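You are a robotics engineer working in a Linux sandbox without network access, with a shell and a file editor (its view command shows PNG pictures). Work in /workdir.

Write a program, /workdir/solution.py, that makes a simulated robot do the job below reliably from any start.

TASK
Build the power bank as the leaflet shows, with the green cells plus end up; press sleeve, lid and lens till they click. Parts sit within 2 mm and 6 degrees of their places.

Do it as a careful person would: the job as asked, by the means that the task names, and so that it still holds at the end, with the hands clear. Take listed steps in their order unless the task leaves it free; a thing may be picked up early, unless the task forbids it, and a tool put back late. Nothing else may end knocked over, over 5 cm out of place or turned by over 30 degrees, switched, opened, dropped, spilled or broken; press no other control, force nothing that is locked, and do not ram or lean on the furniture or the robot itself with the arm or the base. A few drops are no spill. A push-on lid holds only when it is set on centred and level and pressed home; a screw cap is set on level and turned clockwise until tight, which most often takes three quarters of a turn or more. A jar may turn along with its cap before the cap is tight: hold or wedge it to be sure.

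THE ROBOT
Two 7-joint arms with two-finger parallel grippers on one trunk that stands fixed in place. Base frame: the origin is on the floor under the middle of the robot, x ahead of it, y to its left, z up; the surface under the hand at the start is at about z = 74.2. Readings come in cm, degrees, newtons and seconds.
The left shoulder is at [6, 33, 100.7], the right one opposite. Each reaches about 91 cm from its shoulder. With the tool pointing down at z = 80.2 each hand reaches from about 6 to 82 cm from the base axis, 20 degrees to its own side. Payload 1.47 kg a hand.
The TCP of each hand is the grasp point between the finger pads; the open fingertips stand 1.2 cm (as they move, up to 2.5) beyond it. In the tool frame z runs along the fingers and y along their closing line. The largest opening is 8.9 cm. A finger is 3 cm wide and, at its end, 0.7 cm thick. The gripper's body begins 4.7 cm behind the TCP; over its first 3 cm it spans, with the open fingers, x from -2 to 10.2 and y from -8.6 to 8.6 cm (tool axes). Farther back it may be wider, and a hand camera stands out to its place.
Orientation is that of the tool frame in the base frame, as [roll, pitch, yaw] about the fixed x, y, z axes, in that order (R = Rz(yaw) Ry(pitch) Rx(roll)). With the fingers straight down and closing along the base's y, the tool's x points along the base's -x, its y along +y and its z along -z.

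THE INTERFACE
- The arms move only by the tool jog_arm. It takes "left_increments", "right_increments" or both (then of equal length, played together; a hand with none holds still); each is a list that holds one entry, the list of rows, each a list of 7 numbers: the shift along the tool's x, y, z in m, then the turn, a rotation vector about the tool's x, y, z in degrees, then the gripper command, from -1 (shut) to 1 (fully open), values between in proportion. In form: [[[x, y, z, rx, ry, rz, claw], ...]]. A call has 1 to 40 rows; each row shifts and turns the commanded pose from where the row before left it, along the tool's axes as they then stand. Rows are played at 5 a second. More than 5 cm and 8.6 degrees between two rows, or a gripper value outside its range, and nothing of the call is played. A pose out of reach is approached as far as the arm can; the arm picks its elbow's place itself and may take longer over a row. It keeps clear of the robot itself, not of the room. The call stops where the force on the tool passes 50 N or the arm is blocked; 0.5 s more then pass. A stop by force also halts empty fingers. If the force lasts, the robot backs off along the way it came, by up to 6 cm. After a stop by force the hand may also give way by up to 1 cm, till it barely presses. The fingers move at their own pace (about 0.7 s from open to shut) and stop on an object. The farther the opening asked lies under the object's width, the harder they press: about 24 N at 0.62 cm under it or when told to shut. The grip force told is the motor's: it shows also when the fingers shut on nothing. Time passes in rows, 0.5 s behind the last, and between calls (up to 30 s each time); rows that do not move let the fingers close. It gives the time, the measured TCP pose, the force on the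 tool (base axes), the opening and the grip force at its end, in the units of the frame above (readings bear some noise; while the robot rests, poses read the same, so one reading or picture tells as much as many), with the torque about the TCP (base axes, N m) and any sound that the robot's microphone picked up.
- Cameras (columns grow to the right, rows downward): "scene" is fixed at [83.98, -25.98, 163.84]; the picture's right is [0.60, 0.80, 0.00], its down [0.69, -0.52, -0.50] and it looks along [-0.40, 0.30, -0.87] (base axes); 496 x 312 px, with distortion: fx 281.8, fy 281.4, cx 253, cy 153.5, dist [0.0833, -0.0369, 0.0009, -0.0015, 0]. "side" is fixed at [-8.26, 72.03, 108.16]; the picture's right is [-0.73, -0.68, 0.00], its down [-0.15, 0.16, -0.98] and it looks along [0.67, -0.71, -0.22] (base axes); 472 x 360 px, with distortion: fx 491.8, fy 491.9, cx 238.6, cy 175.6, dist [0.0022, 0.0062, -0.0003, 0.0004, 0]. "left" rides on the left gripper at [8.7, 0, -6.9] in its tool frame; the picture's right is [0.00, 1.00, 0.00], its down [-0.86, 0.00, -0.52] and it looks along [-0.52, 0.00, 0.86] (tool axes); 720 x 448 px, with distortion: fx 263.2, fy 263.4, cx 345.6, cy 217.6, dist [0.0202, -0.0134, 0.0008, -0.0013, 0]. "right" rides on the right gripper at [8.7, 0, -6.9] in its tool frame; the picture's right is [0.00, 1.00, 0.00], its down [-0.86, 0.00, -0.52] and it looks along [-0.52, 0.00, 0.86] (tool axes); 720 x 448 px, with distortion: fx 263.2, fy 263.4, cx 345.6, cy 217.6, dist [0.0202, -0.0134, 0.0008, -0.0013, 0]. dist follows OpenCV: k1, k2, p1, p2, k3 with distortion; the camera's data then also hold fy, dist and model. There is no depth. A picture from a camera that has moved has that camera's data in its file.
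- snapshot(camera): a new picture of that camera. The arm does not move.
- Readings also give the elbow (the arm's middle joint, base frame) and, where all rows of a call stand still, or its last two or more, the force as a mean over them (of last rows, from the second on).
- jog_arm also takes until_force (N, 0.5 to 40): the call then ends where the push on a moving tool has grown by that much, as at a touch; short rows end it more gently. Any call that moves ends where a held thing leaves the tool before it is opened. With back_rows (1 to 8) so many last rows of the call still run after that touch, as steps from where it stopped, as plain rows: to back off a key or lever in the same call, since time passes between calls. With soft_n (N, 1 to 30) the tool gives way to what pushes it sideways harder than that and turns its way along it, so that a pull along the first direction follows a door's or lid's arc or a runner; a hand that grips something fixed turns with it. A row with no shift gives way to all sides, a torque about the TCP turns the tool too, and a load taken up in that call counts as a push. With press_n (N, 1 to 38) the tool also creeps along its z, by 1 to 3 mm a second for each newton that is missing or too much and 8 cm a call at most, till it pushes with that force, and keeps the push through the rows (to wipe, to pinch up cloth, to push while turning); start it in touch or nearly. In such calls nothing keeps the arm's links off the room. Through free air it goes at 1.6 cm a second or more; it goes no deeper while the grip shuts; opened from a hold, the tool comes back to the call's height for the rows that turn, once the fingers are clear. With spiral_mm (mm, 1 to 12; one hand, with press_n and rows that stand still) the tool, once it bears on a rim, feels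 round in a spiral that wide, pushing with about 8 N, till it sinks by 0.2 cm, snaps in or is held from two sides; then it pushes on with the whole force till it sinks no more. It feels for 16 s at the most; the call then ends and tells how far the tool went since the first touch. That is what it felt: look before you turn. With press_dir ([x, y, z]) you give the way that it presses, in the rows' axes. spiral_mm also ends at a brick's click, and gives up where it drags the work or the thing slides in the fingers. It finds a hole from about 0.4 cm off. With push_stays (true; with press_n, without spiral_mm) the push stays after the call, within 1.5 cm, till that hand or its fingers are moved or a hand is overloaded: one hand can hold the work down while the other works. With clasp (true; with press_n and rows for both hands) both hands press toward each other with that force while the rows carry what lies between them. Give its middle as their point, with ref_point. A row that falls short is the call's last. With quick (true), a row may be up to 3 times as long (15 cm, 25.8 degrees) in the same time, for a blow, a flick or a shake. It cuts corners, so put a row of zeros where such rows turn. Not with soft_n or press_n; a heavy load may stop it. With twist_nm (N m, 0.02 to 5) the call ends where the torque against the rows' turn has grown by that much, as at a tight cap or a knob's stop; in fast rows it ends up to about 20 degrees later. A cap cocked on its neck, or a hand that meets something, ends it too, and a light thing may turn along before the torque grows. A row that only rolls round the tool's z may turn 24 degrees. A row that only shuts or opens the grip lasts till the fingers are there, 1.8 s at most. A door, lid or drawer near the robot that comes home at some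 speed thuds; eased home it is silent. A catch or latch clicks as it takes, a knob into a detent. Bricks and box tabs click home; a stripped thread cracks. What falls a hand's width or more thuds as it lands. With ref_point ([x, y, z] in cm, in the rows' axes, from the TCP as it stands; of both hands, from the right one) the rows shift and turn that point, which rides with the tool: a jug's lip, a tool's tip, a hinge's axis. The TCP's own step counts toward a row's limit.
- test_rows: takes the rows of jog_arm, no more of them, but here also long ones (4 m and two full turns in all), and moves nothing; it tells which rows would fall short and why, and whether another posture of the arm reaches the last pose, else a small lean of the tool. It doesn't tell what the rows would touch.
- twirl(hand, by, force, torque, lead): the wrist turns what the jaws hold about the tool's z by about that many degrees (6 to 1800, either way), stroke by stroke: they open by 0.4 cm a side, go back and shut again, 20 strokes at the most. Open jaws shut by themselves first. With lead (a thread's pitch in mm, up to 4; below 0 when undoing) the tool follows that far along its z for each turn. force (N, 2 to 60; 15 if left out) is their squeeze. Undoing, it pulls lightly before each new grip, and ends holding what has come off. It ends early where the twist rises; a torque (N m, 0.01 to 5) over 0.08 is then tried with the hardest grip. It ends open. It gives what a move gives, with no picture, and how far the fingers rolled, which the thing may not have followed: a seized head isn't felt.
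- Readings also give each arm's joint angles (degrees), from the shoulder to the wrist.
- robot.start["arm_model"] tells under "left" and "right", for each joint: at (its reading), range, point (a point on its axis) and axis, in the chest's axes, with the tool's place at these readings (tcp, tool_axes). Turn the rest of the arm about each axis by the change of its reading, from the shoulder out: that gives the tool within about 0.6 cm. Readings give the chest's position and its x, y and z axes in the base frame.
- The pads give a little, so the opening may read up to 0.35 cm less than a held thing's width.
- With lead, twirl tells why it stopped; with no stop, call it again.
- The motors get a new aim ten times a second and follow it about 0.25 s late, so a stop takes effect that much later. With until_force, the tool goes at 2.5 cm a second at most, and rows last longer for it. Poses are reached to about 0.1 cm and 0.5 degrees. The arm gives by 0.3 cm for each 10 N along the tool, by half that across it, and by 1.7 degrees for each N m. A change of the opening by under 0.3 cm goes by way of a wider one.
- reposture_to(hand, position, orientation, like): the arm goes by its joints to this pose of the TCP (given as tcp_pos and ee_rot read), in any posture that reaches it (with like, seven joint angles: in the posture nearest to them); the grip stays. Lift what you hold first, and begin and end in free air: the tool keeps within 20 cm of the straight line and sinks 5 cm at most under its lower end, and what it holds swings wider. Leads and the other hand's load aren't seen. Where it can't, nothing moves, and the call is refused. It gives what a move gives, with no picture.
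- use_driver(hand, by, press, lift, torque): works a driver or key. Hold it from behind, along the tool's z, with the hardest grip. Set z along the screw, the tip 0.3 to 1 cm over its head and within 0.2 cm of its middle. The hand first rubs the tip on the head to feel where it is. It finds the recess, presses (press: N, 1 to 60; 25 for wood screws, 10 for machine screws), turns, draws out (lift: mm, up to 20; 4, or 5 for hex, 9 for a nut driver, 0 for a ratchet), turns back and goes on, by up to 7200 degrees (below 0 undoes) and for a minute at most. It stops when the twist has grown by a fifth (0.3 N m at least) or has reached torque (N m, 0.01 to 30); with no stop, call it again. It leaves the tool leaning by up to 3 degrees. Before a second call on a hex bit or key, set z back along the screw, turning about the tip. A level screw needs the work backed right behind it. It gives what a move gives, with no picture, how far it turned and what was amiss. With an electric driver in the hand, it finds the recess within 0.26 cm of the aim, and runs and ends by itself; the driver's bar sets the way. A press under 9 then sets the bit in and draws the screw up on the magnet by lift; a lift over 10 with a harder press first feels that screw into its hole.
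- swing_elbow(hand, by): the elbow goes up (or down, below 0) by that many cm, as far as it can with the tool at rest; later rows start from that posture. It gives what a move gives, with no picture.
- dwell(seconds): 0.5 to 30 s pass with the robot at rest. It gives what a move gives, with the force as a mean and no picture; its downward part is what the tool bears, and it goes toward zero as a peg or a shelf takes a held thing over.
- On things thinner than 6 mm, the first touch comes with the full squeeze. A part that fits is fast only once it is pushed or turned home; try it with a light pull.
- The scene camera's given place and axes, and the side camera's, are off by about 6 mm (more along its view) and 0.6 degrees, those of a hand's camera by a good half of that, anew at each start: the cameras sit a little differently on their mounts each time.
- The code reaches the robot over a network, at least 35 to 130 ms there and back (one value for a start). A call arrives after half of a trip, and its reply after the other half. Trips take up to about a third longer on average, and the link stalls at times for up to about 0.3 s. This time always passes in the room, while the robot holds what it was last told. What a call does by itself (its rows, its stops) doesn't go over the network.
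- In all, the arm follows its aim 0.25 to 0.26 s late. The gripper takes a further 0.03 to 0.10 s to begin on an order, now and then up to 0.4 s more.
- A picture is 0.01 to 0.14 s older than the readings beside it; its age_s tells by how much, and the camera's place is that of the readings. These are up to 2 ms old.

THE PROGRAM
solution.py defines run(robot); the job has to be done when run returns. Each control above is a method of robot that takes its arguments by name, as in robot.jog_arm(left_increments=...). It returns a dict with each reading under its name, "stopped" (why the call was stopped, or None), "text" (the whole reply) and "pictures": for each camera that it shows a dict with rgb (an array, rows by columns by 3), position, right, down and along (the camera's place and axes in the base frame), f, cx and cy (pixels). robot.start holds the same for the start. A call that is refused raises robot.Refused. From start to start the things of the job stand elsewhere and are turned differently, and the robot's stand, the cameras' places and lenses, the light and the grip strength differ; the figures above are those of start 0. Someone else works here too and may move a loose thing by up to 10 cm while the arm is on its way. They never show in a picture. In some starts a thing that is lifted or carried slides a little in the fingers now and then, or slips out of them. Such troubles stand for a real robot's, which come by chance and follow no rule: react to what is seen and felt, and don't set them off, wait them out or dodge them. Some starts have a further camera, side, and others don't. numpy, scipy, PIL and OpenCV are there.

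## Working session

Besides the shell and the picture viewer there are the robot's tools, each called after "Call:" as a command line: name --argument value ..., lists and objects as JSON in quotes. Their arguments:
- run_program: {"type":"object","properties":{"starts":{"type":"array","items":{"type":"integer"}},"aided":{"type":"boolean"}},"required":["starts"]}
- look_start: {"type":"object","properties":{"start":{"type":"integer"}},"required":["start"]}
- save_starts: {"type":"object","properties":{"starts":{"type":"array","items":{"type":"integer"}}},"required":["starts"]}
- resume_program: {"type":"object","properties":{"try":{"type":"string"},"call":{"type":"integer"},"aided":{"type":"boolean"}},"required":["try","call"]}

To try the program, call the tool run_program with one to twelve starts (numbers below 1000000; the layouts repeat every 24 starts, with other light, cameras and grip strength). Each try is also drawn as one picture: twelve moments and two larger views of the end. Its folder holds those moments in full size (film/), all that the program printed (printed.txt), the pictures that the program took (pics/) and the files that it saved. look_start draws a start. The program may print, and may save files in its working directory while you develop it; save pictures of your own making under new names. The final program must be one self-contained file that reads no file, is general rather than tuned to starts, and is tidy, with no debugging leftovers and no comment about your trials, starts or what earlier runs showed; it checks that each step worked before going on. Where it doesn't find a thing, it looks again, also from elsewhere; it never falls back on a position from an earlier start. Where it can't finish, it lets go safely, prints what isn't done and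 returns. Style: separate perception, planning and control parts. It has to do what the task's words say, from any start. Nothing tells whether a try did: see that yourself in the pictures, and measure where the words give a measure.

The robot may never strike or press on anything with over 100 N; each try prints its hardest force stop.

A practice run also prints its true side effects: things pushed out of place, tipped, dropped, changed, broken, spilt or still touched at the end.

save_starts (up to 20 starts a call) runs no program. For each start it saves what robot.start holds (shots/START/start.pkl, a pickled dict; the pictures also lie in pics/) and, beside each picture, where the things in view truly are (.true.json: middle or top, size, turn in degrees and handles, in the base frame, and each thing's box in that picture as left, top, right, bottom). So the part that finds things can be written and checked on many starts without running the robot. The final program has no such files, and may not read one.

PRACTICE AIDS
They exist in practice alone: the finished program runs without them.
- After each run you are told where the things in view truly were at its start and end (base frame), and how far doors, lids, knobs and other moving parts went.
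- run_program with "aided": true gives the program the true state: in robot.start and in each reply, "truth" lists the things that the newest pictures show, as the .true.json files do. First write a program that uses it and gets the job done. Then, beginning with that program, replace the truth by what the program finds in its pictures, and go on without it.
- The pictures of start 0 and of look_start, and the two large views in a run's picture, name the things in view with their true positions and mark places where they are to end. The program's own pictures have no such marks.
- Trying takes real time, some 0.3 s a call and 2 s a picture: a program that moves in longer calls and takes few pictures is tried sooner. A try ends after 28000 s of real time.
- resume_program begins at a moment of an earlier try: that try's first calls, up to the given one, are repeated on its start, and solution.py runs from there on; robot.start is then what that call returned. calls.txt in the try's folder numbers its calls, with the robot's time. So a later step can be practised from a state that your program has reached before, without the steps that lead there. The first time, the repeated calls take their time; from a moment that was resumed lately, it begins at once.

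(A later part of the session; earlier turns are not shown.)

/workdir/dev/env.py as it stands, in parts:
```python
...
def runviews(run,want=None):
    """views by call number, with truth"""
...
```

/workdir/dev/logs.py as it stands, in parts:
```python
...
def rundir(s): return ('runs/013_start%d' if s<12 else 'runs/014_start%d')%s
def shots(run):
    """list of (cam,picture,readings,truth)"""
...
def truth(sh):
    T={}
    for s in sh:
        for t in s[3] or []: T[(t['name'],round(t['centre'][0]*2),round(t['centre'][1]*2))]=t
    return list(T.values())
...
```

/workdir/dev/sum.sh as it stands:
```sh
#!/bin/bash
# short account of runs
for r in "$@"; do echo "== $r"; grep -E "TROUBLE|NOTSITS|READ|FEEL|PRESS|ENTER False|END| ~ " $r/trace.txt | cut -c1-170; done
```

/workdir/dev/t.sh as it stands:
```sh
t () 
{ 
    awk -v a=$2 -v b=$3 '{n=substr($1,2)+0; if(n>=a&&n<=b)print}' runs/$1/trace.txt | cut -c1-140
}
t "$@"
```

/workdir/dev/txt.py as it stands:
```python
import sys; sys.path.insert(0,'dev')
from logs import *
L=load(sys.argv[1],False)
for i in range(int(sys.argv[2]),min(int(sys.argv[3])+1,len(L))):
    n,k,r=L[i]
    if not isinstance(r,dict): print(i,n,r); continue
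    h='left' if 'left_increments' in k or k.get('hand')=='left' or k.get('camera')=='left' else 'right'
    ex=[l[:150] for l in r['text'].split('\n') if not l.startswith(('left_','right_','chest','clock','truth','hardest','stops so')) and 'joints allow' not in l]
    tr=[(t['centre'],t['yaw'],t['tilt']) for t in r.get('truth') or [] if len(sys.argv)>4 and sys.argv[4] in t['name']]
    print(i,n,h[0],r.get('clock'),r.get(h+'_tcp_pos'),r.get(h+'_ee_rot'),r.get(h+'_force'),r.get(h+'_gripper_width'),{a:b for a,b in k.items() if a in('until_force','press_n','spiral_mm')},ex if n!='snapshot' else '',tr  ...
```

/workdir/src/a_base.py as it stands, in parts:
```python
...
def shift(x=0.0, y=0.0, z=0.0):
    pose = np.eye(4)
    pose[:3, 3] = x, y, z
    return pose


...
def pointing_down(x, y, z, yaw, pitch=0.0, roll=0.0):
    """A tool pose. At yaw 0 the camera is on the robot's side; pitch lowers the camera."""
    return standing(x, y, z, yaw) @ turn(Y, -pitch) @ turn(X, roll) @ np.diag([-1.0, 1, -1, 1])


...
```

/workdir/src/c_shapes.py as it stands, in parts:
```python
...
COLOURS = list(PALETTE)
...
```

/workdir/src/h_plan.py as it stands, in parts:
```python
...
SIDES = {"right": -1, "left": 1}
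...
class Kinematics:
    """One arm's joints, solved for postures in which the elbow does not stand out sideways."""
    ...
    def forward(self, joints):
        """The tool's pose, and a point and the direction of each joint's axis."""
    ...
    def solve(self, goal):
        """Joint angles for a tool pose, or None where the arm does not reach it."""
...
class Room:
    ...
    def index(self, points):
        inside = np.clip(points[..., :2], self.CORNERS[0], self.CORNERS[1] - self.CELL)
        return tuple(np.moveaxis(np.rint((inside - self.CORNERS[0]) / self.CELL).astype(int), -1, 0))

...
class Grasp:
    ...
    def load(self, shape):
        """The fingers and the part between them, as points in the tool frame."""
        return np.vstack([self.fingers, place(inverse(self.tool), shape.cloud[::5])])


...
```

```bash
cd /workdir; cat src/e_fit.py; cat src/d_view.py | sed -n 1,150p
```

```text
# ======================================================================================
# Perception: poses
# ======================================================================================

FREE = (0.4, 0.4, 0.4, 8, 8, 8)
LEVEL = (0.4, 0.4, 0.03, 0.4, 0.4, 8)
SEATED = (0.15, 0.15, 0.1, 1.5, 1.5, 2)
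WORKSPACE = np.array([(28, -50, GROUND), (90, 56, GROUND + 10.4)])


def nudged(pose, steps, pivot):
    """The pose moved by small steps along and about the axes of a pivot."""
    return pivot @ motion(steps) @ (inverse(pivot) @ pose)


def best_views(shape, pose, views, count):
    """The nearest views that show most of the part."""
    points = place(pose, shape.cloud[::len(shape.cloud) // 40])
    worth = [view.clear[view.lookup(points)].mean() ** 2
             / np.linalg.norm(view.eye - points.mean(0)) ** 2 for view in views]
    return [views[k] for k in np.argsort(worth)[::-1][:count] if worth[k] > 5e-5]


class Palette:
    """The colours that some views should show of a shape near some pose."""

    def __init__(self, shape, pose, views):
        self.shape, self.samples, self.most = shape, [], 1e-9
        for view in views:
            sight = place(inverse(pose), view.eye) - shape.middle
            points, colours = shape.template(sight)
            weight = 1 / (np.linalg.norm(sight) ** 2 * len(points))
            shown = view.shows(place(pose, points))
            self.samples.append((view, points[shown], colours[shown], weight))
            self.most += weight * len(points)

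    def tally(self, poses):
        """For each pose and colour, and last for the part's outside: the hits and the tries."""
        hits, tries = np.zeros((2, len(poses), len(COLOURS) + 1))
        for view, points, colours, weight in self.samples:
            rows, columns = view.lookup(place(poses, points))
            rates = view.rates[rows, columns, np.where(colours < 0, self.shape.colour, colours)]
            clear, groups = view.clear[rows, columns], weight * np.eye(len(COLOURS) + 1)[colours]
            hits += (clear * np.where(colours < 0, 100 - rates, rates) / 100) @ groups
            tries += clear @ groups
        return hits, tries

    def likeness(self, poses):
        """How well the views bear out each of the poses, from -1 to 1."""
        hits, tries = self.tally(poses)
        return (2 * hits - tries).sum(1) / (tries.sum(1) + 0.03 * self.most)

    def verdict(self, pose):
        """A stricter figure, from 0 to 1, in which each of the colours has to be there."""
        hits, tries = (row[0] for row in self.tally(pose[None]))
        powers = np.sqrt(tries) / (np.sqrt(tries).sum() + 1e-9)
        shown = tries.sum() / self.most
        return np.prod((0.02 + hits / (tries + 1e-9)) ** powers) * ramp(shown, 0.05, 0.25)


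def match_colours(shape, pose, views, spread, pivot=None, rounds=8):
    """Draws poses round the given one, ever closer round those whose colours match best."""
    pivot = shift(*place(pose, shape.middle)) if pivot is None else pivot
    random, palette = np.random.default_rng(0), Palette(shape, pose, views)
    mean, scatter = np.zeros(6), np.diag(np.square(spread, dtype=float))
    for _ in range(rounds):
        steps = np.r_[[mean], random.multivariate_normal(mean, scatter, 110, method="cholesky")]
        score = palette.likeness(nudged(pose, steps, pivot))
        elite = steps[np.argsort(0.004 * ((steps / spread) ** 2).sum(1) - score)[:16]]
        scatter = 0.7 * (elite - mean).T @ (elite - mean) / len(elite) + 0.2 * scatter
        mean = elite.mean(0)
    return nudged(pose, mean, pivot)


class Outline:
    """The edges that one view should show of a shape near some pose."""

    def __init__(self, shape, pose, view):
        edges = shape.edges(place(inverse(pose), view.eye))
        shown = view.shows(place(pose, edges[0] + 0.1 * edges[2]))
        self.points, self.tangents, self.outward, faces, self.prisms, self.folds = (
            column[shown] for column in edges)
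        own, around, bare = (np.array(column)[self.prisms] for column in zip(*[
            (PALETTE[p.colour], PALETTE[p.on], p.on == "mat") for p in shape.prisms]))
        within, beyond = (own * (0.55 + 0.45 * np.maximum(normals @ pose[2, :3], 0))[:, None]
                          for normals in (faces, self.outward))
        self.inner, self.outer = within, np.where(self.folds[:, None], beyond, around)
        self.bare, self.view, self.image = bare & ~self.folds, view, np.float32(view.rgb)

    def contrast(self, beyond, colours):
        """How the colour should change inward across each edge, given what lies beyond it.

        A change of hue counts for more than one of brightness, which a shadow also makes.
        """
        other = self.bare & (sample(self.view.rates[..., 0], beyond) < 30) & \
            (np.linalg.norm(colours - self.inner, axis=1) > 40)
        outer = np.where(other[:, None], colours, self.outer)
        change, brighter = self.inner - outer, unit(outer)
        return unit(change - 0.8 * brighter * (change * brighter).sum(1, keepdims=True))

    def measure(self, pose, reach):
        """The edges' normals in the picture, how far off they lie, weights, and what is clear."""
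        pixels, ahead, outside = (self.view.project(place(pose, self.points + 0.02 * way))
                                  for way in (0, self.tangents, self.outward))
        along = (ahead - pixels) / 0.02
        normals = unit(along[:, ::-1] * [1, -1])
        normals *= np.sign(((outside - pixels) * normals).sum(1))[:, None]
        steps = np.arange(-reach - 1.5, reach + 1.6, 0.5)
        lines = pixels[:, None] + steps[:, None] * normals[:, None]
        profile = sample(self.image, lines + np.multiply.outer([-1, 0, 1], unit(along)[:, None]))
        profile = profile.mean(0) * self.view.gain
        profile = np.einsum("nsc,nc->ns", profile, self.contrast(lines[:, -1], profile[:, -1]))
        slope = ndimage.gaussian_filter1d(-profile, 1.4, axis=1, order=1, mode="nearest") * 2
        before, here, after = slope[:, 1:-3], slope[:, 2:-2], slope[:, 3:-1]
        peaks = np.where((here > before) & (here >= after), here, 0)
        peak = (np.sqrt(np.maximum(peaks, 0)) * np.exp(-(steps[2:-2] / reach) ** 2)).argmax(1)
        a, b, c = (values[np.arange(len(peak)), peak] for values in (before, peaks, after))
        offsets = steps[2:-2][peak] + np.clip((c - a) / np.maximum(2 * b - a - c, 1e-6), -1, 1) / 4
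        clear = self.view.sees(lines[:, [1, len(steps) // 2, -2]]).all(1)
        clear = clear * np.where(self.folds, 0.4, 1)
        length = np.minimum(np.linalg.norm(along, axis=1) / 12, 1)
        return normals, offsets, ramp(b, 1.5, 10) * clear * length, clear


def match_edges(shape, pose, views, spread, pivot=None, expected=None):
    """Moves the pose till its edges lie on those of the pictures.

    `spread` tells how far it may stray from the expected pose. Also returns the share of
    the edges in view that were found.
    """
    expected = pose if expected is None else expected
    pivot = shift(*place(expected, shape.middle)) if pivot is None else pivot
    step = step_of(inverse(pivot) @ pose @ inverse(expected) @ pivot)
    stiffness, found = np.asarray(spread, float) ** -2, 0.0
    outlines = [Outline(shape, pose, view) for view in views]
    for reach, scale in ((4, 2.5), (3, 1.5), (2.5, 1.0), (2, 0.7), (2, 0.7)):
        poses = nudged(expected, step + np.r_[[np.zeros(6)], np.eye(6) * 0.01], pivot)
        normal, pull, hits, shown = np.diag(stiffness), -stiffness * step, 0, 1e-9
        for outline in outlines:
            normals, offsets, weight, clear = outline.measure(poses[0], reach)
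            pixels = outline.view.project(place(poses, outline.points))
            jacobian = ((pixels[1:] - pixels[0]) * normals).sum(-1) / 0.01
            hits += (clear * (weight > 0) * (np.abs(offsets) < 1.2)).sum()
            shown += clear.sum()
            weight = weight / (1 + (offsets / scale) ** 2) ** 1.5 * 0.6
            normal += (jacobian * weight) @ jacobian.T
            pull += jacobian @ (weight * offsets)
        step, found = step + np.linalg.solve(normal, pull), hits / shown
    return nudged(expected, step, pivot), found


class Volume:
    """For each small cell over the table, the per cent of the views that show each colour there."""

    CELL, RIM = 1 / 3, 36

    def __init__(self, views):
        self.axes = [np.arange(low, high, self.CELL) for low, high in zip(*WORKSPACE)]
        self.ground = grid(*self.axes[:2], [0.0])[:, :, 0]
        rows, columns, layers = (len(axis) for axis in self.axes)
        self.count = np.zeros((rows, columns, layers), np.uint8)
        self.share = np.zeros((len(COLOURS), layers, rows + 2 * self.RIM, columns + 2 * self.RIM),
                              np.uint8)
        flat = self.ground.reshape(-1, 3)
        reaches = [np.flatnonzero(np.linalg.norm(flat - view.eye * [1, 1, 0], axis=1) < 32)
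                   for view in views]
        for layer, level in enumerate(self.axes[2]):
            sums, count = np.zeros((len(flat), len(COLOURS)), np.uint16), np.zeros(len(flat), np.uint8)
            for view, near in zip(views, reaches):
                pixels = view.lookup(flat[near] + level * Z)
                sums[near] += view.rates[pixels] * view.clear[pixels][:, None]
                count[near] += view.clear[pixels]
            self.count[..., layer] = count.reshape(rows, columns)
            self.share[:, layer, self.RIM:-self.RIM, self.RIM:-self.RIM] = \
                (sums.T // np.maximum(count, 2)).reshape(-1, rows, columns)

    def votes(self, colour):
        return np.moveaxis(self.share[COLOURS.index(colour), :, self.RIM:-self.RIM,
                                      self.RIM:-self.RIM], 0, -1)

    def mat(self):
        """The low and the high corner of the mat."""
        seen = self.votes("mat")[..., 0] > 60
        spans = [axis[seen.sum(1 - k) > 20] for k, axis in enumerate(self.axes[:2])]
        return np.transpose([(span.min(), span.max()) for span in spans])

    def mean(self, colour, points):
        """For each place on the table, the colour's mean share at points that lie so round it."""
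        rim, (layers, rows, columns) = self.RIM, self.share.shape[1:]
        total = np.zeros(self.count.shape[:2], np.uint16)
        for x, y, z in np.rint((points - Z * GROUND) / self.CELL).astype(int):
            total += self.share[colour, min(max(z, 0), layers - 1),
                                rim + x:rows - rim + x, rim + y:columns - rim + y]
        return total * np.float32(0.01 / len(points))

    def candidates(self, shape, number):
        """The poses at which the shape matches the colours best: so many for each of its rests."""
        found = []
        for attitude, lift in shape.rests:
            rest = shape.resting(attitude, lift)
            groups, halo = shape.probes(rest)
            powers = np.sqrt([len(points) for points in groups.values()])
            plumb = abs(rest[2, 2]) > 0.99
            period = 1 if plumb and shape.round else 180 if plumb and shape.twofold else 360
            poses = [turn(Z, yaw) @ rest for yaw in range(0, period, 10)]
            scores = np.array([
                np.prod([(self.mean(colour, place(pose, points)) + 0.05) ** power
                         for (colour, points), power in zip(groups.items(), powers / powers.sum())],
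                        axis=0) * (1 - 0.8 * self.mean(shape.colour, place(pose, halo)))
                for pose in poses])
            peaks = np.argwhere((scores == ndimage.maximum_filter(scores, 7, mode="wrap"))
                                & (scores > 0.2))
            found += [shift(self.axes[0][x], self.axes[1][y]) @ poses[k]
                      for k, x, y in peaks[np.argsort(-scores[tuple(peaks.T)])[:number]]]
        return found

# ======================================================================================
# Perception: pictures
# ======================================================================================


class View:
    """One picture of a hand's camera, with the lens and the place it was taken from."""

    def __init__(self, side, picture, tool, opening, mount=(0,) * 6):
        self.side, self.tool, self.opening = side, tool, opening
        self.rgb = np.ascontiguousarray(picture["rgb"])
        self.focal = np.array([picture["f"], picture.get("fy", picture["f"])], float)
        self.centre = np.array([picture["cx"], picture["cy"]], float)
        self.bend = [float(value) for value in picture.get("dist", [0] * 5)]
        self.told = shift(*picture["position"])
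        self.told[:3, :3] = Rotation.from_matrix(
            np.transpose([picture["right"], picture["down"], picture["along"]])).as_matrix()
        self.gain, self.rates, self.blinds = None, None, []
        self.correct(mount)

    def correct(self, mount):
        """Applies the camera's true seat on its mount, and masks out the hand's own fingers."""
        self.pose = self.told @ motion(mount)
        self.eye = self.pose[:3, 3]
        self.clear = np.zeros(self.rgb.shape[:2], np.uint8)
        self.clear[2:-2, 2:-2] = 1
        for piece in finger_pieces(self.opening) + [PALM]:
            hull = cv2.convexHull(np.int32(self.project(place(self.tool, piece))))
            cv2.fillConvexPoly(self.clear, hull, 0)
        self.clear = cv2.erode(self.clear, np.ones((5, 5), np.uint8))

    def project(self, points, precision=np.float64):
        back = inverse(self.pose).astype(precision)
        seen = back[:3, :3] @ points.reshape(-1, 3).T.astype(precision) + back[:3, 3:]
        x, y = flat = np.clip(seen[:2] / np.maximum(seen[2], 0.1), -3, 3)
        k1, k2, p1, p2, k3 = self.bend
        r = np.minimum(x * x + y * y, 3.0)
        flat = flat * (1 + r * (k1 + r * (k2 + r * k3)) + 2 * p2 * x + 2 * p1 * y)
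        flat += np.array([[p2], [p1]], precision) * r
        flat = flat * self.focal.astype(precision)[:, None] + self.centre.astype(precision)[:, None]
        return flat.T.reshape(points.shape[:-1] + (2,))

    def directions(self, pixels):
        """The pixels' lines of sight in the camera's own frame."""
        matrix = np.diag([*self.focal, 1.0])
        matrix[:2, 2] = self.centre
        flat = cv2.undistortPointsIter(np.reshape(pixels, (-1, 1, 2)).astype(float), matrix,
                                       np.array(self.bend), None, None, (3, 20, 1e-8)).reshape(-1, 2)
        return unit(np.c_[flat, np.ones(len(flat))])

    def sees(self, pixels):
        return sample(self.clear, pixels, cv2.INTER_NEAREST) > 0

    def mat_colour(self):
        """The colour of the mat in this picture, and the share of the picture it fills."""
        pixels = np.float32(self.rgb[::4, ::4])[self.clear[::4, ::4] > 0] + 1
        red, green, blue = pixels.T
        mat = (green > 1.2 * red) & (green > 0.9 * blue) & (blue > 0.9 * red) & (green > 35)
        return (np.median(pixels[mat], 0) if mat.any() else PALETTE["mat"]), mat.mean()

    def develop(self, gain):
        """Evens out the camera's cast and rates each pixel, 0 to 100, for each of the colours."""
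        self.gain = np.float32(gain)
        image = cv2.GaussianBlur(self.rgb * self.gain, (0, 0), 0.7) + 8
        red, blue = np.log(image[..., 0] / image[..., 1]), np.log(image[..., 2] / image[..., 1])
        light = np.log(image[..., 1] / 123)
        blown = ramp(self.rgb.min(-1).astype(np.float32), 200, 235)
        plain = np.maximum(ramp(np.hypot(red + 0.07, blue + 0.07), 0.3, 0.17), blown)
        warm = ramp(red - blue, 0.14, 0.32) * ramp(red, -0.22, -0.06) * ramp(blue, -0.05, -0.18)
        reddish = ramp(red + 0.65 * blue, -0.15, -0.08)
        bluish = ramp(blue, -0.02, 0.14) * ramp(red, -0.08, -0.2) * (1 - blown)
        dark = plain * ramp(light, -0.05, -0.35)
        rates = {
            "mat": ramp(np.hypot((red + 0.44) / 1.6, blue + 0.23), 0.1, 0.06)
            * ramp(light, -0.9, -0.6) * ramp(light, 0.6, 0.45),
            "white": plain * ramp(light, -0.15, 0.15),
            "metal": plain * ramp(light, -0.6, -0.2),
            "grey": dark,
            "black": np.maximum(dark, ramp(light, -1.0, -1.5) * (1 - bluish)),
            "green": ramp(blue - 0.43 * red, -0.11, -0.2) * ramp(red, -0.14, -0.27),
            "pcb": ramp(blue, -0.22, -0.32) * ramp(red, -0.2, -0.35),
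            "yellow": warm * (1 - reddish),
            "orange": warm * reddish,
            "blue": bluish}
        self.rates = np.stack([np.uint8(100 * rates[colour]) for colour in COLOURS], -1)

    def lookup(self, points):
        """Row and column of the points' pixels; those outside land on the masked border."""
        pixels = np.rint(self.project(points, np.float32)).astype(np.int32)
        rows, columns = self.clear.shape
        return np.clip(pixels[..., 1], 0, rows - 1), np.clip(pixels[..., 0], 0, columns - 1)

    def without(self, things):
        """This view with some things masked out."""
        view = copy.copy(self)
        view.clear = self.clear.copy()
        for thing in things:
            if (place(inverse(self.pose), thing.hull)[:, 2] > 1).all():
                hull = cv2.convexHull(np.int32(self.project(thing.hull)))
                cv2.fillConvexPoly(view.clear, hull, 0)
                cv2.polylines(view.clear, [hull], True, 0, 5)
        return view

    def shaded(self):
        """This view, allowing that whatever lies deep between the fingers may look dark."""
        side, view = self.opening / 2, copy.copy(self)
        gap = block((-PAD, PAD, -side, side, fingertip(self.opening) - 0.6),
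                    (-PAD, PAD, -side, side, -1), 1)
        zone = np.zeros_like(self.clear)
        cv2.fillConvexPoly(zone, cv2.convexHull(np.int32(self.project(place(self.tool, gap)))), 1)
        rates, view.rates = self.rates[zone > 0], self.rates.copy()
        white, metal, black = (COLOURS.index(colour) for colour in ("white", "metal", "black"))
        rates[:, white] = rates[:, metal]
        view.rates[zone > 0, 1:] = np.maximum(rates[:, 1:], rates[:, [black]])
        return view

    def behind(self, things):
        """This view, knowing of things that may hide others."""
        view = copy.copy(self)
        view.blinds = self.blinds + [copy.copy(thing) for thing in things]
        return view

    def shows(self, points):
        """Which of the points are not hidden by the boxes round those things."""
        shown = np.ones(len(points), bool)
        for thing in self.blinds:
            back = inverse(thing.pose @ shift(*thing.shape.middle))
            start = place(back, points)
            way = place(back, self.eye) - start + 1e-9
            walls = np.sign(way) * (np.r_[thing.shape.half, thing.shape.height / 2] + 0.05)
            enter, leave = ((-walls - start) / way).max(1), ((walls - start) / way).min(1)
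            shown &= np.maximum(enter, 0) + 0.25 / np.linalg.norm(way, axis=1) > np.minimum(leave, 1)
        return shown


def sample(image, pixels, how=cv2.INTER_LINEAR):
    """The image's values at any array of pixel positions; zero outside of it."""
    count = pixels.size // 2
    flat = np.zeros((-(-max(count, 1) // 1024) * 1024, 2), np.float32)
    flat[:count] = pixels.reshape(-1, 2)
    values = cv2.remap(image, flat.reshape(-1, 1024, 2), None, how)
    return values.reshape(len(flat), -1)[:count].reshape(pixels.shape[:-1] + image.shape[2:])


def landmarks(view, plane, half, cell):
    """SIFT points of the picture as laid flat on a plane: places, directions, descriptors."""
    steps = np.arange(-half, half, cell)
    points = place(plane, grid(steps, steps, [0.0])[:, :, 0])
    pixels = view.project(points)
```

```bash
cd /workdir; cat > dev/t1.py <<'E'
from env import *
V=runviews('runs/021_start17',[536])
v=V[536]
im=np.uint8(np.clip(v.rgb*v.gain,0,255))
b=np.repeat(np.uint8(v.rates[...,COLOURS.index('blue')]*2.5)[...,None],3,2)
cv2.imwrite('/tmp/a.png',np.vstack([im,b])[...,::-1])
E
python dev/t1.py
```

```text
(no output)
```

View /tmp/a.png

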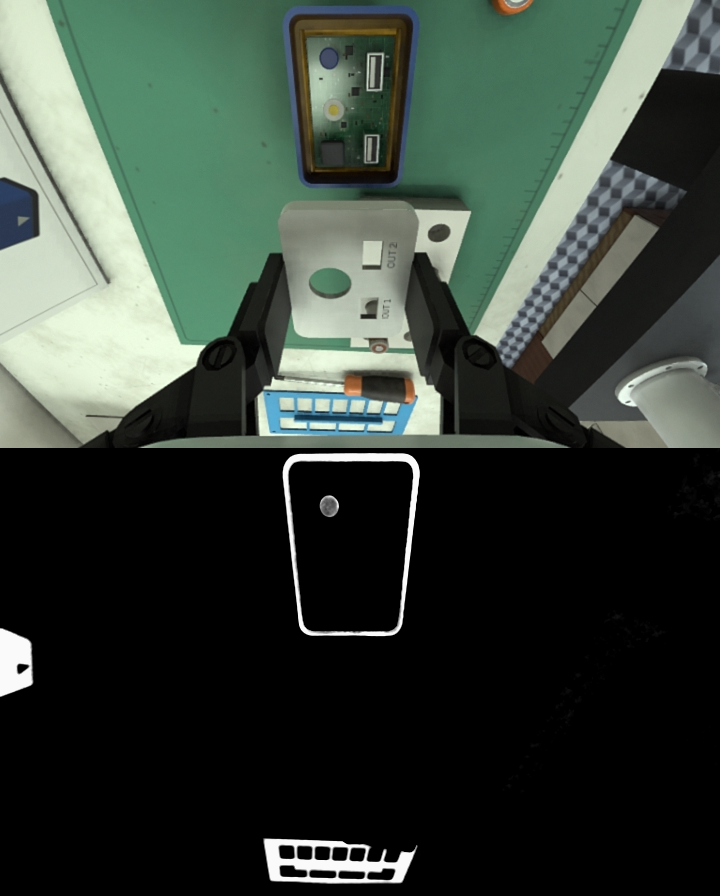

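```bash
cd /workdir; dev/sum.sh runs/021_start14 runs/021_start8 runs/021_start18
```

```text
== runs/021_start14
#62 READ 20 missing [] built 0 doubt ['board'] oard0.83 foot0.87 eeve0.94 cap0.88 lid0.95 lens0.86 cell0.97 cell0.93 cell0.89 cell0.89 cell0.87 cell0.85
#75 READ 24 missing [] built 0 doubt ['board'] oard0.84 foot0.87 eeve0.94 cap0.88 lid0.95 lens0.86 cell0.97 cell0.93 cell0.89 cell0.89 cell0.88 cell0.85
#75 MOVE foot right (54.0,-4.2,78.4 y-29 t0) ~ (44.7,-15.3,78.4 y-90 t0) c0.0 o6.1 cpu69 wall345
#150 TROUBLE the hand did not get where it was sent
#218 READ 20 missing [] built 2 doubt ['board'] oard0.82 eeve0.93 cap0.86 lid0.94 lens0.85 cell0.95 cell0.95 cell0.94 cell0.89 cell0.87
#231 READ 24 missing [] built 2 doubt ['board'] oard0.85 eeve0.93 cap0.86 lid0.94 lens0.87 cell0.95 cell0.95 cell0.94 cell0.89 cell0.87
#287 TROUBLE the hand did not get where it was sent
#355 READ 20 missing [] built 3 doubt ['board'] oard0.83 eeve0.93 cap0.87 lid0.94 lens0.86 cell0.97 cell0.95 cell0.94 cell0.88
#368 READ 24 missing [] built 3 doubt ['board'] oard0.84 eeve0.93 cap0.87 lid0.94 lens0.86 cell0.97 cell0.95 cell0.94 cell0.88
#420 TROUBLE the hand did not get where it was sent
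#488 READ 20 missing [] built 4 doubt ['board'] oard0.83 eeve0.94 cap0.87 lid0.95 lens0.86 cell0.97 cell0.96 cell0.93
#501 READ 24 missing [] built 4 doubt ['board'] oard0.84 eeve0.94 cap0.87 lid0.95 lens0.84 cell0.97 cell0.95 cell0.93
#551 TROUBLE the hand did not get where it was sent
#619 READ 20 missing [] built 5 doubt ['board'] oard0.83 eeve0.94 cap0.86 lid0.95 lens0.86 cell0.96 cell0.93
#632 READ 24 missing [] built 5 doubt ['board'] oard0.84 eeve0.94 cap0.86 lid0.95 lens0.86 cell0.96 cell0.93
#656   FEEL went [-0.15 -0.34 -1.83] F [-1.  -0.8  0.1]  ['stopped in row 3 (right hand): it sank and bears again, or is held from two sides; the commanded pose is now t'
#683 TROUBLE the hand did not get where it was sent
#751 READ 20 missing [] built 6 doubt ['board'] oard0.82 eeve0.93 cap0.86 lid0.95 lens0.86 cell0.93
#764 READ 24 missing [] built 6 doubt ['board'] oard0.83 eeve0.93 cap0.86 lid0.94 lens0.87 cell0.93
#777 TROUBLE the green cell has left the fingers
#840 READ 20 missing [] built 6 doubt ['board'] oard0.83 eeve0.94 cap0.87 lid0.94 lens0.87 cell0.94
#853 READ 24 missing [] built 6 doubt ['board'] oard0.84 eeve0.94 cap0.87 lid0.94 lens0.86 cell0.94
#879   FEEL went [ 0.    0.03 -1.28] F [ 0.3  0.3 -0.2]  ['stopped in row 3 (right hand): it sank and bears again, or is held from two sides; the commanded pose is now t'
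#914   FEEL went [-0.18  0.09 -0.64] F [ 1.6 -1.1  5. ]  []
#985   FEEL went [-0.04  0.14 -2.81] F [-0.6  0.   0.9] click ['stopped in row 3 (right hand): it sank and bears again, or is held from two sides; the commanded pose is n
#1035 TROUBLE the lens does not show where it should be
#1098 READ 20 missing [] built 11 doubt [] lens0.85
#1130   FEEL went [ 0.29  0.11 -0.59] F [0.  0.5 1.9] click ['stopped in row 3 (right hand): it sank and bears again, or is held from two sides; the commanded pose is now
#1140 END cpu484 wall2045 mem524
== runs/021_start8
#62 READ 20 missing [] built 0 doubt ['board', 'green cell'] oard0.83 foot0.92 eeve0.94 cap0.94 lid0.89 lens0.92 cell0.95 cell0.92 cell0.92 cell0.91 cell0.87 cell0.85
#88 READ 28 missing [] built 0 doubt ['board', 'green cell'] oard0.85 foot0.93 eeve0.94 cap0.95 lid0.86 lens0.94 cell0.97 cell0.94 cell0.92 cell0.88 cell0.87 cell0.85
#88 MOVE foot left (70.7,23.8,78.4 y-35 t0) ~ (49.7,7.7,78.4 y-90 t0) c0.0 o6.1 cpu73 wall368
#104 TROUBLE the foot has left the fingers
#168 READ 20 missing [] built 0 doubt ['board', 'green cell'] oard0.82 foot0.92 eeve0.94 cap0.93 lid0.88 lens0.91 cell0.94 cell0.90 cell0.90 cell0.89 cell0.87 cell0.86
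#194 READ 28 missing [] built 0 doubt ['board', 'green cell'] oard0.84 foot0.91 eeve0.94 cap0.95 lid0.86 lens0.93 cell0.96 cell0.90 cell0.90 cell0.87 cell0.87 cell0.86
#194 MOVE foot left (70.7,23.7,78.4 y145 t0) ~ (49.7,7.7,78.4 y90 t0) c0.0 o6.1 cpu130 wall581
#383 MOVE green cell left (71.6,44.2,76.8 y92 t0) ~ (42.2,17.9,77.0 y172 t0) c0.0 o3.1 cpu144 wall767
#390 TROUBLE the green cell does not show where it should be
#454 READ 20 missing [] built 6 doubt ['board', 'green cell'] oard0.82 eeve0.94 cap0.94 lid0.89 lens0.92 cell0.93
#480 READ 28 missing [] built 6 doubt ['board', 'green cell'] oard0.84 eeve0.95 cap0.95 lid0.89 lens0.92 cell0.97
#480 MOVE green cell left (74.4,40.9,77.2 y168 t45) ~ (43.6,19.9,80.2 y-87 t45) c4.5 o3.1 cpu203 wall926
#500 TROUBLE the green cell has left the fingers
#565 READ 20 missing [] built 6 doubt ['board', 'green cell'] oard0.82 eeve0.94 cap0.93 lid0.89 lens0.91 cell0.93
#591 READ 28 missing [] built 6 doubt ['board', 'green cell'] oard0.84 eeve0.94 cap0.95 lid0.89 lens0.92 cell0.96
#591 MOVE green cell left (77.0,39.0,77.0 y167 t55) ~ (44.0,19.7,77.7 y-99 t35) c6.4 o3.1 cpu260 wall1098
#653 MOVE board left (50.7,-3.9,78.4 y15 t21) ~ (43.2,20.6,77.5 y30 t0) c1.0 o1.6 cpu264 wall1189
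#743   NOTSITS board q0.87 [-0.13 -0.02  0.06] err[ 0.09  0.03 -0.07] y0.2 t3.7/2
#743 TROUBLE the board does not sit in its place
#805 READ 20 missing [] built 8 doubt [] oard0.80 eeve0.94 lid0.89 lens0.91
#834   FEEL went [ 0.01 -0.01 -2.68] F [ 0.5 -1.   0.9] click ['stopped in row 3 (right hand): it sank and bears again, or is held from two sides; the commanded pose is n
#842 MOVE lid left (72.4,5.7,76.3 y155 t12) ~ (62.7,5.1,76.3 y90 t12) c2.8 o8.9 cpu295 wall1439
#936 END cpu301 wall1563 mem520
== runs/021_start18
#62 READ 20 missing [] built 0 doubt ['sleeve'] oard0.79 foot0.92 eeve0.62 cap0.97 lid0.94 lens0.96 cell0.95 cell0.94 cell0.87 cell0.85 cell0.81 cell0.80
#75 READ 24 missing [] built 0 doubt [] oard0.75 foot0.92 eeve0.82 cap0.96 lid0.89 lens0.95 cell0.95 cell0.92 cell0.87 cell0.84 cell0.81 cell0.80
#75 MOVE foot left (52.1,2.9,78.4 y24 t0) ~ (53.7,-5.0,78.4 y-90 t0) c0.8 o6.1 cpu74 wall375
#196   FEEL went [ 0.21 -0.49 -2.19] F [-0.3 -0.6  0.3]  ['stopped in row 3 (right hand): it sank and bears again, or is held from two sides; the commanded pose is now t'
#239 MOVE green cell left (75.8,16.1,81.2 y112 t12) ~ (53.7,12.3,81.1 y-90 t12) c0.8 o3.1 cpu90 wall574
#290 MOVE green cell right (78.4,-0.3,81.3 y-162 t25) ~ (53.7,-14.7,81.3 y75 t25) c2.5 o3.1 cpu96 wall630
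#344 MOVE board right (65.6,-18.5,79.0 y115 t0) ~ (64.7,-6.0,77.5 y-180 t0) c0.0 o1.6 cpu99 wall686
#429 MOVE sleeve right (80.9,-27.4,80.0 y-167 t12) ~ (53.7,-19.5,79.9 y90 t12) c4.2 o8.9 cpu107 wall771
#432 TROUBLE the sleeve does not show where it should be
#493 READ 20 missing [] built 9 doubt [] eeve0.96 lid0.93 lens0.96
#493 MOVE sleeve right (83.7,-22.7,80.1 y-178 t25) ~ (53.7,-19.0,80.1 y90 t25) c3.9 o8.9 cpu131 wall857
#628   FEEL went [ 0.22 -0.03 -0.57] F [0.8 0.7 0.5] click ['stopped in row 3 (right hand): it sank and bears again, or is held from two sides; the commanded pose is now 
#638 END cpu138 wall1018 mem487
```

```bash
cd /workdir; dev/t.sh 021_start14 125 152; python dev/txt.py runs/021_start14 146 151; dev/t.sh 021_start14 895 960;  dev/t.sh 021_start14 1025 1036; dev/t.sh 021_start14 1110 1140
```

```text
#125   sink 1.49 went 1.55 lat [0.02 0.12] F [ 0.5  0.9 -0.1]  
#125   ENTER True h 1.54
#133   follow foot q0.71 d [-0.13  0.03  0.  ] 1.3 err[-0.04  0.02 -0.02] y-0.4 t0.0/0
#133   SITS green cell q0.94 [0.04 0.05 0.16] err[-0.05 -0.09  0.1 ] y0.0 t0.1/0
#133 MOVE green cell left (45.3,25.5,81.9 y-151 t0) > (45.7,-15.1,84.2 y2 t0) c2.3 o3.1 cpu81 wall426
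#138   remeasure q0.84 d [-0.01 -0.04 -0.  ] err[-0.09 -0.07  0.02] y0.0 t0.1/0
#139   sink 3.36 went 3.29 lat [-0.02 -0.1 ] F [-0.3 -0.1  0.3]  
#141   remeasure q0.75 d [ 0.01 -0.01  0.  ] err[-0.08 -0.08  0.02] y0.0 t0.1/0
#141   align miss [-0.01  0.01] ang 0.35
#142   sink 2.34 went 2.45 lat [0.12 0.01] F [-0.3 -0.2  0.3]  
#143   shut 1.79
#145   inhand0 q0.94 d [-0.03 -0.01 -0.  ] [ 0.06  0.   -0.  ] err[-0.09 -0.05 -0.08] y0.0 t0.2/1
#149   inhand q0.91 d [ 0.   -0.03  0.02] [0.09 0.02 0.  ] err[ 0.08  0.02 -0.11] y0.0 t0.1/1
#149   follow foot q0.74 d [-0.03  0.09 -0.  ] 0.4 err[-0.07  0.11 -0.03] y-0.0 t0.0/0
#150 TROUBLE the hand did not get where it was sent
#152   sink 10.02 went 10.07 lat [0.01 0.04] F [-0.2 -0.4 -0.1]  
146 jog_arm l 257.3 [45.36, 25.54, 92.8] [-179.9, 0.0, 28.9] [0.2, -0.7, -1.0] 1.79 {} [] 
147 reposture_to l 261.4 [52.02, -15.0, 92.56] [179.8, 0.1, -178.2] [0.3, 0.9, -0.2] 1.79 {} [] 
148 dwell r 262.5 [38.02, -24.01, 104.0] [179.9, 0.0, 150.0] [0.9, -0.1, -0.3] 8.82 {} [] 
149 snapshot l None None None None None {}  
150 jog_arm l 264.0 [46.85, -14.98, 92.5] [179.8, 0.1, -178.2] [-0.3, -0.5, 0.2] 1.79 {} ['left hand out of reach, approached as far as the arm can: row 3 (row 3: the arm would meet the other arm; short by 1.5 cm and 0.0 degrees)'] 
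151 reposture_to l 266.4 [43.49, 11.7, 92.61] [-180.0, 0.2, -178.2] [0.6, -0.4, 0.3] 1.79 {} [] 
#895   remeasure q0.98 d [-0.02 -0.02  0.  ] err[ 0.   -0.08 -0.02] y0.0 t0.4/0
#896   align miss [-0.    0.04] ang 0.27
#897   sink 2.14 went 2.07 lat [ 0.02 -0.03] F [ 0.1 -0.1 -0.7]  
#898   shut 4.81
#900   inhand0 q0.98 d [-0.04  0.01 -0.02] [ 0.   -0.61  0.09] err[-0.06 -0.05  0.01] y-0.2 t0.5/0
#904   inhand q0.97 d [-0.01  0.04 -0.09] [-0.02  0.27  0.03] err[ 0.06 -0.03  0.05] y-0.1 t0.3/0
#904   follow cells q0.89 d [0.03 0.   0.  ] -0.9 
#908   inhand q0.97 d [-0.02  0.   -0.01] [-0.01  0.06  0.02] err[0.03 0.01 0.13] y-0.2 t0.1/0
#908   follow cells q0.85 d [-0. -0.  0.] 0.1 
#910   sink 0.63 went 0.61 lat [-0.08 -0.05] F [ 0.7  0.4 -1. ]  
#910   align miss [ 0.01 -0.01] ang 0.32
#911   sink 1.42 went 0.29 lat [0.07 0.16] F [-0.6 -0.2 -0.1] STOP 
#913   inhand q0.98 d [-0.01  0.03  0.  ] [-0.01 -0.03  0.04] err[ 0.07 -0.04  0.12] y-0.2 t0.1/0
#914   FEEL went [-0.18  0.09 -0.64] F [ 1.6 -1.1  5. ]  []
#914   ENTER True h 0.07
#922   SITS cap q0.96 [-0.02  0.04 -0.05] err[ 0.01 -0.06 -0.03] y-0.5 t0.3/0
#922 MOVE board right (50.0,-34.0,77.7 y50 t7) > (43.0,-15.5,85.2 y-92 t0) c0.0 o1.6 cpu452 wall1792
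#926   remeasure q0.82 d [-0.    0.01 -0.  ] err[ 0.06 -0.05 -0.02] y-0.4 t6.7/7
#927   sink 8.46 went 8.37 lat [-0.03  0.  ] F [-0.1  0.2  0. ]  
#929   remeasure q0.80 d [-0.01  0.    0.  ] err[ 0.05 -0.04 -0.01] y-0.6 t6.6/7
#932   align miss [0.05 0.04] ang 0.17
#933   sink 1.73 went 1.86 lat [ 0.07 -0.01] F [-0.5  0.1  0.8]  
#934   shut 0.72
#936   inhand0 q0.78 d [-0.06 -0.02  0.  ] [ 0.01 -0.02 -0.02] err[ 0.06  0.05 -0.03] y-0.5 t6.5/8
#940   inhand q0.72 d [-0.01  0.01 -0.13] [-0.02 -0.01  0.01] err[ 0.06 -0.01  0.11] y0.4 t0.3/2
#940   follow cap q0.97 d [-0.    0.01  0.  ] 0.0 err[ 0.01 -0.06  0.01] y-0.5 t0.1/0
#944   inhand q0.72 d [-0.01 -0.    0.02] [ 0.   -0.02  0.  ] err[ 0.04 -0.04  0.08] y-0.3 t0.4/2
#944   follow cap q0.97 d [-0.    0.01  0.  ] 0.0 err[ 0.01 -0.05  0.01] y-0.4 t0.1/0
#947   sink 0.59 went 0.70 lat [ 0.08 -0.03] F [-0.4  0.  -0.2]  
#947   align miss [0.01 0.03] ang 0.26
#948   sink 0.84 went 0.38 lat [-0.04 -0.  ] F [-0.8 -0.1  1.2] STOP 
#948   ENTER True h 0.06
#956   SITS board q0.83 [ 0.07  0.1  -0.07] err[-0.   -0.12  0.01] y0.3 t0.0/0
#956 MOVE sleeve right (42.8,-1.3,81.2 y137 t0) > (44.0,-15.5,82.0 y-91 t0) c0.0 o6.8 cpu454 wall1830
#960   remeasure q0.93 d [ 0.01 -0.07  0.  ] err[ 0.02 -0.11  0.08] y0.5 t0.0/0
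#1028   SITS lid q0.96 [-0.02  0.09  0.  ] err[ 0.07 -0.13  0.04] y-0.5 t0.1/0
#1028 MOVE lens right (56.0,-13.4,77.4 y-170 t0) > (45.0,-15.6,86.0 y-1 t0) c0.0 o3.7 cpu459 wall1911
#1032   remeasure q0.83 d [ 0.01 -0.07  0.  ] err[-0.04 -0.06  0.04] y0.0 t0.0/0
#1033   sink 9.75 went 9.75 lat [-0.06  0.1 ] F [-1.  -0.1  0.1]  click
#1035   remeasure q0.38 d [-0. -0.  0.] err[-0.85 -5.17  0.04] y0.0 t0.0/0
#1035 TROUBLE the lens does not show where it should be
#1110   sink 1.74 went 1.82 lat [-0.07  0.02] F [0.3 0.3 0.3]  click
#1111   shut 2.4
#1113   inhand0 q0.89 d [-0.03  0.04 -0.  ] [ 0.01 -0.05  0.  ] err[-0.11 -0.04 -0.08] y0.0 t0.2/0
#1117   inhand q0.84 d [ 0.   -0.02 -0.05] [-0.   -0.05 -0.  ] err[ 0.07 -0.05 -0.04] y0.0 t0.1/0
#1117   follow lid q0.96 d [-0.14 -0.02  0.  ] -0.5 err[ 0.04 -0.09  0.05] y-0.5 t0.1/0
#1121   inhand q0.84 d [ 0.   -0.03  0.04] [-0.   -0.01 -0.  ] err[ 0.12 -0.   -0.03] y0.0 t0.3/0
#1121   follow lid q0.94 d [ 0.01 -0.   -0.  ] 0.0 err[ 0.05 -0.09  0.05] y-0.4 t0.1/0
#1123   sink 0.53 went 0.63 lat [-0.02 -0.01] F [-0.2 -1.   0.1]  
#1126   align miss [ 0.04 -0.05] ang 0.33
#1127   sink 1.17 went 0.22 lat [-0.02 -0.17] F [-0.1 -0.3  0.2] STOP 
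#1129   inhand q0.88 d [ 0.   -0.03 -0.  ] [-0.01 -0.03 -0.  ] err[ 0.09 -0.02  0.02] y0.0 t0.3/0
#1130   FEEL went [ 0.29  0.11 -0.59] F [0.  0.5 1.9] click ['stopped in row 3 (right hand): it sank and bears again, or is held from two si
#1130   ENTER True h -0.04
#1138   SITS lens q0.96 [0.02 0.11 0.05] err[-0.04 -0.03  0.02] y0.0 t0.0/0
#1140 END cpu484 wall2045 mem524
```

```bash
cd /workdir; dev/t.sh 021_start8 383 390; dev/t.sh 021_start8 715 845; dev/t.sh 021_start18 429 433;  dev/t.sh 021_start18 610 638; dev/t.sh 021_start18 180 200
```

```text
#383   follow foot q0.77 d [ 0.01 -0.04  0.  ] -0.0 err[-0.03 -0.02 -0.03] y0.1 t0.0/0
#383   SITS green cell q0.90 [-0.06  0.06  0.07] err[0.03 0.05 0.01] y0.0 t0.0/0
#383 MOVE green cell left (71.6,44.2,76.8 y92 t0) ~ (42.2,17.9,77.0 y172 t0) c0.0 o3.1 cpu144 wall767
#387   remeasure q0.96 d [-0.02  0.    0.01] err[ 0.02  0.01 -0.01] y0.0 t90.0/90
#388   sink 8.14 went 8.13 lat [-0.04  0.07] F [-0.3  0.1 -0.4]  
#390   remeasure q0.79 d [ 0. -0. -0.] err[-5.48  2.41 -0.01] y0.0 t90.0/90
#390 TROUBLE the green cell does not show where it should be
#716   remeasure q0.82 d [ 0.   -0.02  0.  ] err[ 0.05 -0.02  0.02] y-0.1 t0.0/0
#719   align miss [-0.03  0.03] ang 0.29
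#720   sink 1.30 went 1.30 lat [ 0.01 -0.01] F [ 0.6 -0.6 -0.2]  
#721   shut 0.72
#723   inhand0 q0.65 d [-0.02  0.01  0.  ] [-0.01 -0.05  0.02] err[-0.03 -0.09 -0.08] y0.1 t0.2/0
#727   inhand q0.81 d [-0.    0.03 -0.03] [-0.    0.    0.04] err[ 0.05 -0.06 -0.03] y0.2 t0.3/0
#727   follow cap q1.00 d [0.02 0.01 0.  ] -0.0 err[ 0.01 -0.01  0.  ] y0.4 t0.1/0
#731   inhand q0.80 d [-0.    0.02  0.07] [-0.01 -0.06  0.04] err[ 0.06 -0.   -0.09] y-0.4 t0.4/0
#731   follow cap q0.99 d [-0.  0. -0.] -0.0 err[ 0.01 -0.01  0.  ] y0.4 t0.1/0
#733   sink 0.45 went 0.37 lat [-0.01 -0.03] F [ 0.4  0.2 -0.5]  
#734   align miss [-0.02 -0.02] ang 0.46
#735   sink 1.02 went 0.49 lat [0.  0.1] F [-1.1  0.9  1. ] STOP 
#735   ENTER True h 0.12
#743   NOTSITS board q0.87 [-0.13 -0.02  0.06] err[ 0.09  0.03 -0.07] y0.2 t3.7/2
#743 TROUBLE the board does not sit in its place
#805 READ 20 missing [] built 8 doubt [] oard0.80 eeve0.94 lid0.89 lens0.91
#805 MOVE sleeve right (64.7,-6.4,81.3 y131 t0) > (49.5,7.7,82.0 y-91 t0) c1.2 o6.8 cpu292 wall1375
#810   remeasure q0.93 d [ 0.01 -0.01  0.  ] err[-0.09 -0.01  0.11] y0.3 t0.1/0
#811   sink 3.12 went 3.21 lat [ 0.1  -0.11] F [-0.5 -0.3 -0.1]  
#813   remeasure q0.94 d [-0.01 -0.    0.  ] err[-0.1  -0.01  0.11] y0.4 t0.1/0
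#816   align miss [-0.04 -0.05] ang 0.14
#817   sink 3.84 went 3.88 lat [-0.04 -0.05] F [ 0.5  0.1 -0.4]  
#818   shut 5.42
#820   inhand0 q0.99 d [-0.04  0.11  0.02] [-0.11 -0.19  0.15] err[-0.1  -0.07 -0.01] y0.3 t0.1/0
#824   inhand q0.99 d [-0.01 -0.05  0.01] [-0.03 -0.05 -0.06] err[-0.07 -0.03  0.01] y0.2 t0.1/0
#824   follow cap q0.98 d [ 0.03 -0.03  0.  ] -0.1 err[-0.07 -0.04 -0.07] y0.0 t0.2/0
#828   inhand q0.99 d [-0.01 -0.06 -0.01] [ 0.02  0.1  -0.13] err[-0.02 -0.06  0.09] y0.3 t0.1/0
#828   follow cap q0.96 d [-0. -0.  0.] 0.0 err[-0.07 -0.04 -0.07] y0.0 t0.2/0
#829   sink 1.59 went 1.58 lat [ 0.01 -0.05] F [0.5 0.4 0.4]  
#832   align miss [-0.11  0.01] ang 0.30
#833   sink 7.60 went 4.42 lat [-0.07  0.04] F [-1.3 -0.3 -0.8] STOP 
#834   FEEL went [ 0.01 -0.01 -2.68] F [ 0.5 -1.   0.9] click ['stopped in row 3 (right hand): it sank and bears again, or is held from two 
#834   ENTER True h 0.10
#842   SITS sleeve q0.93 [-0.05  0.05  0.1 ] err[-0.01  0.   -0.  ] y0.1 t0.1/0
#842 MOVE lid left (72.4,5.7,76.3 y155 t12) ~ (62.7,5.1,76.3 y90 t12) c2.8 o8.9 cpu295 wall1439
#429   SITS board q0.87 [-0.06  0.02  0.04] err[-0.   -0.06  0.06] y-0.2 t0.1/0
#429 MOVE sleeve right (80.9,-27.4,80.0 y-167 t12) ~ (53.7,-19.5,79.9 y90 t12) c4.2 o8.9 cpu107 wall771
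#432   remeasure q0.44 d [-2.06  4.71 -0.  ] err[-5.23 -0.07  0.07] y-0.6 t0.1/0
#432 TROUBLE the sleeve does not show where it should be
#610   shut 2.38
#612   inhand0 q0.91 d [-0.07  0.04 -0.  ] [ 0.01 -0.04  0.  ] err[-0.07 -0.08 -0.07] y0.0 t0.1/0
#616   inhand q0.80 d [ 0.   -0.01  0.04] [-0.   -0.03  0.  ] err[ 0.08 -0.   -0.11] y0.0 t0.4/0
#616   follow lid q0.96 d [-0.01  0.04  0.  ] 0.1 err[-0.02 -0.01  0.  ] y0.4 t0.2/0
#620   inhand q0.74 d [ 0.   -0.02  0.04] [ 0. -0.  0.] err[ 0.07 -0.04 -0.15] y0.0 t0.3/0
#620   follow lid q0.95 d [ 0.   -0.01  0.  ] 0.0 err[-0.02 -0.02  0.  ] y0.4 t0.2/0
#622   sink 0.60 went 0.65 lat [ 0.   -0.02] F [ 0.3  0.5 -0.2]  
#624   align miss [ 0.02 -0.01] ang 0.23
#625   sink 1.23 went 0.33 lat [-0.04  0.  ] F [-0.6 -0.3  1.4] STOP 
#627   inhand q0.81 d [ 0.   -0.03 -0.03] [-0.   -0.01  0.  ] err[ 0.11 -0.02 -0.05] y0.0 t0.3/0
#628   FEEL went [ 0.22 -0.03 -0.57] F [0.8 0.7 0.5] click ['stopped in row 3 (right hand): it sank and bears again, or is held from two sid
#628   ENTER True h -0.05
#636   SITS lens q0.94 [0.01 0.02 0.05] err[ 0.   -0.04 -0.03] y0.0 t0.1/0
#638 END cpu138 wall1018 mem487
#180   sink 2.22 went 2.23 lat [ 0.04 -0.03] F [ 0.2 -0.3  0.5]  
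#181   shut 1.77
#183   inhand0 q0.73 d [-0.03  0.03  0.  ] [-0.01 -0.07  0.  ] err[-0.02 -0.11 -0.06] y0.0 t0.2/0
#187   inhand q0.82 d [-0.   -0.02  0.08] [ 0.03 -0.01  0.  ] err[ 0.14  0.02 -0.11] y0.0 t0.1/0
#187   follow foot q0.86 d [-0.01 -0.13  0.  ] -0.2 err[-0.07 -0.02 -0.02] y-0.4 t0.0/0
#191   inhand q0.79 d [ 0.01 -0.02  0.02] [0.01 0.04 0.  ] err[ 0.11  0.01 -0.12] y0.0 t0.1/0
#191   follow foot q0.83 d [0.01 0.02 0.  ] 0.0 err[-0.06 -0.   -0.02] y-0.4 t0.0/0
#192   sink 4.23 went 4.31 lat [0.   0.13] F [-0.1 -0.1 -1.1]  
#194   align miss [-0.03  0.  ] ang 0.12
#195   sink 1.45 went 0.34 lat [-0.06 -0.02] F [-0.4  0.3 -0.8] STOP 
#196   FEEL went [ 0.21 -0.49 -2.19] F [-0.3 -0.6  0.3]  ['stopped in row 3 (right hand): it sank and bears again, or is held from two sides
#197   ENTER True h 1.56
```

```bash
cd /workdir; cat dev/ed.py; cat > dev/t1.py <<'E'
from env import *
for run in ['021_start14','021_start8','021_start18','021_start2']:
    L=load('runs/'+run,False); st=L[0][2]
    chest=shift(*st['chest position']); chest[:3,:3]=np.transpose(st['chest axes'])
    K={s:Kinematics(st['arm_model'][s],chest) for s in SIDES}
    print(run,st['chest position'],st['right_tcp_pos'],st['left_tcp_pos'])
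print(K['right'].limits.T)
for p in [(38,-24,104,-30),(32,-34,104,0),(30,-34,102,0),(28,-35,104,0),(28,-35,108,0),(30,-35,108,0),(32,-35,108,0)]:
    j=K['right'].solve(pointing_down(*p)); print(p,j, None if j is None else K['right'].forward(j)[1][3])
for s in range(24):
    sh=shots(rundir(s)); T=truth(sh); print(s,[ (t['name'][:6],t['centre'][:2]) for t in T if 'screwdr' in t['name'] or 'face pl' in t['name']][:1],end='; ')
E
python dev/t1.py
```

```text
def sub(f,a,b,n=1):
    f='src/'+[x for x in __import__('os').listdir('src') if x.startswith(f)][0]
    s=open(f).read(); assert s.count(a)==n,(f,a,s.count(a)); open(f,'w').write(s.replace(a,b))
def between(f,a,b,new):
    f='src/'+[x for x in __import__('os').listdir('src') if x.startswith(f)][0]
    s=open(f).read(); assert s.count(a)==1,(f,a,s.count(a)); i=s.index(a); j=s.index(b,i+len(a)) if b else len(s)
    open(f,'w').write(s[:i]+new+s[j:])
021_start14 [0.01, 0.01, 100.7] [44.07, -21.41, 108.85] [43.32, 16.3, 99.45]
021_start8 [0.03, -0.01, 100.7] [48.26, -8.61, 106.62] [30.39, 64.78, 99.3]
021_start18 [-0.01, -0.01, 100.71] [41.23, -21.03, 108.6] [37.72, 10.52, 106.31]
021_start2 [0.01, 0.02, 100.73] [47.41, -26.87, 101.21] [37.64, 10.81, 107.15]
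[[-171. -112. -171.   32. -171.  -91. -171.]
 [ 171.  114.  171.  177.  171.  174.  171.]]
(38, -24, 104, -30) [   0.44  -29.48   12.08  131.83    6.07   77.18 -140.37] [ -3.97 -31.95 128.76]
(32, -34, 104, 0) None None
(30, -34, 102, 0) None None
(28, -35, 104, 0) None None
(28, -35, 108, 0) None None
(30, -35, 108, 0) None None
(32, -35, 108, 0) None None
0 [('cross ', [49.5, 40.0])]; 1 [('cross ', [54.5, 35.0])]; 2 [('cross ', [49.5, 35.0])]; 3 [('cross ', [59.5, 45.0])]; 4 [('cross ', [49.5, 45.0])]; 5 [('cross ', [59.5, 40.0])]; 6 [('cross ', [49.5, 40.0])]; 7 [('cross ', [54.5, 35.0])]; 8 [('cross ', [54.5, 45.0])]; 9 [('cross ', [54.5, 35.0])]; 10 [('cross ', [54.5, 45.0])]; 11 [('blue f', [54.5, 42.0])]; 12 [('cross ', [49.5, 40.0])]; 13 [('cross ', [54.5, 40.0])]; 14 [('cross ', [54.5, 35.0])]; 15 [('cross ', [59.5, 45.0])]; 16 [('cross ', [49.5, 45.0])]; 17 [('cross ', [54.5, 35.0])]; 18 [('cross ', [64.5, 30.0])]; 19 [('cross ', [54.5, 35.0])]; 20 [('cross ', [54.5, 40.0])]; 21 [('cross ', [59.5, 40.0])]; 22 [('cross ', [54.5, 35.0])]; 23 [('cross ', [59.5, 45.0])]; 
```

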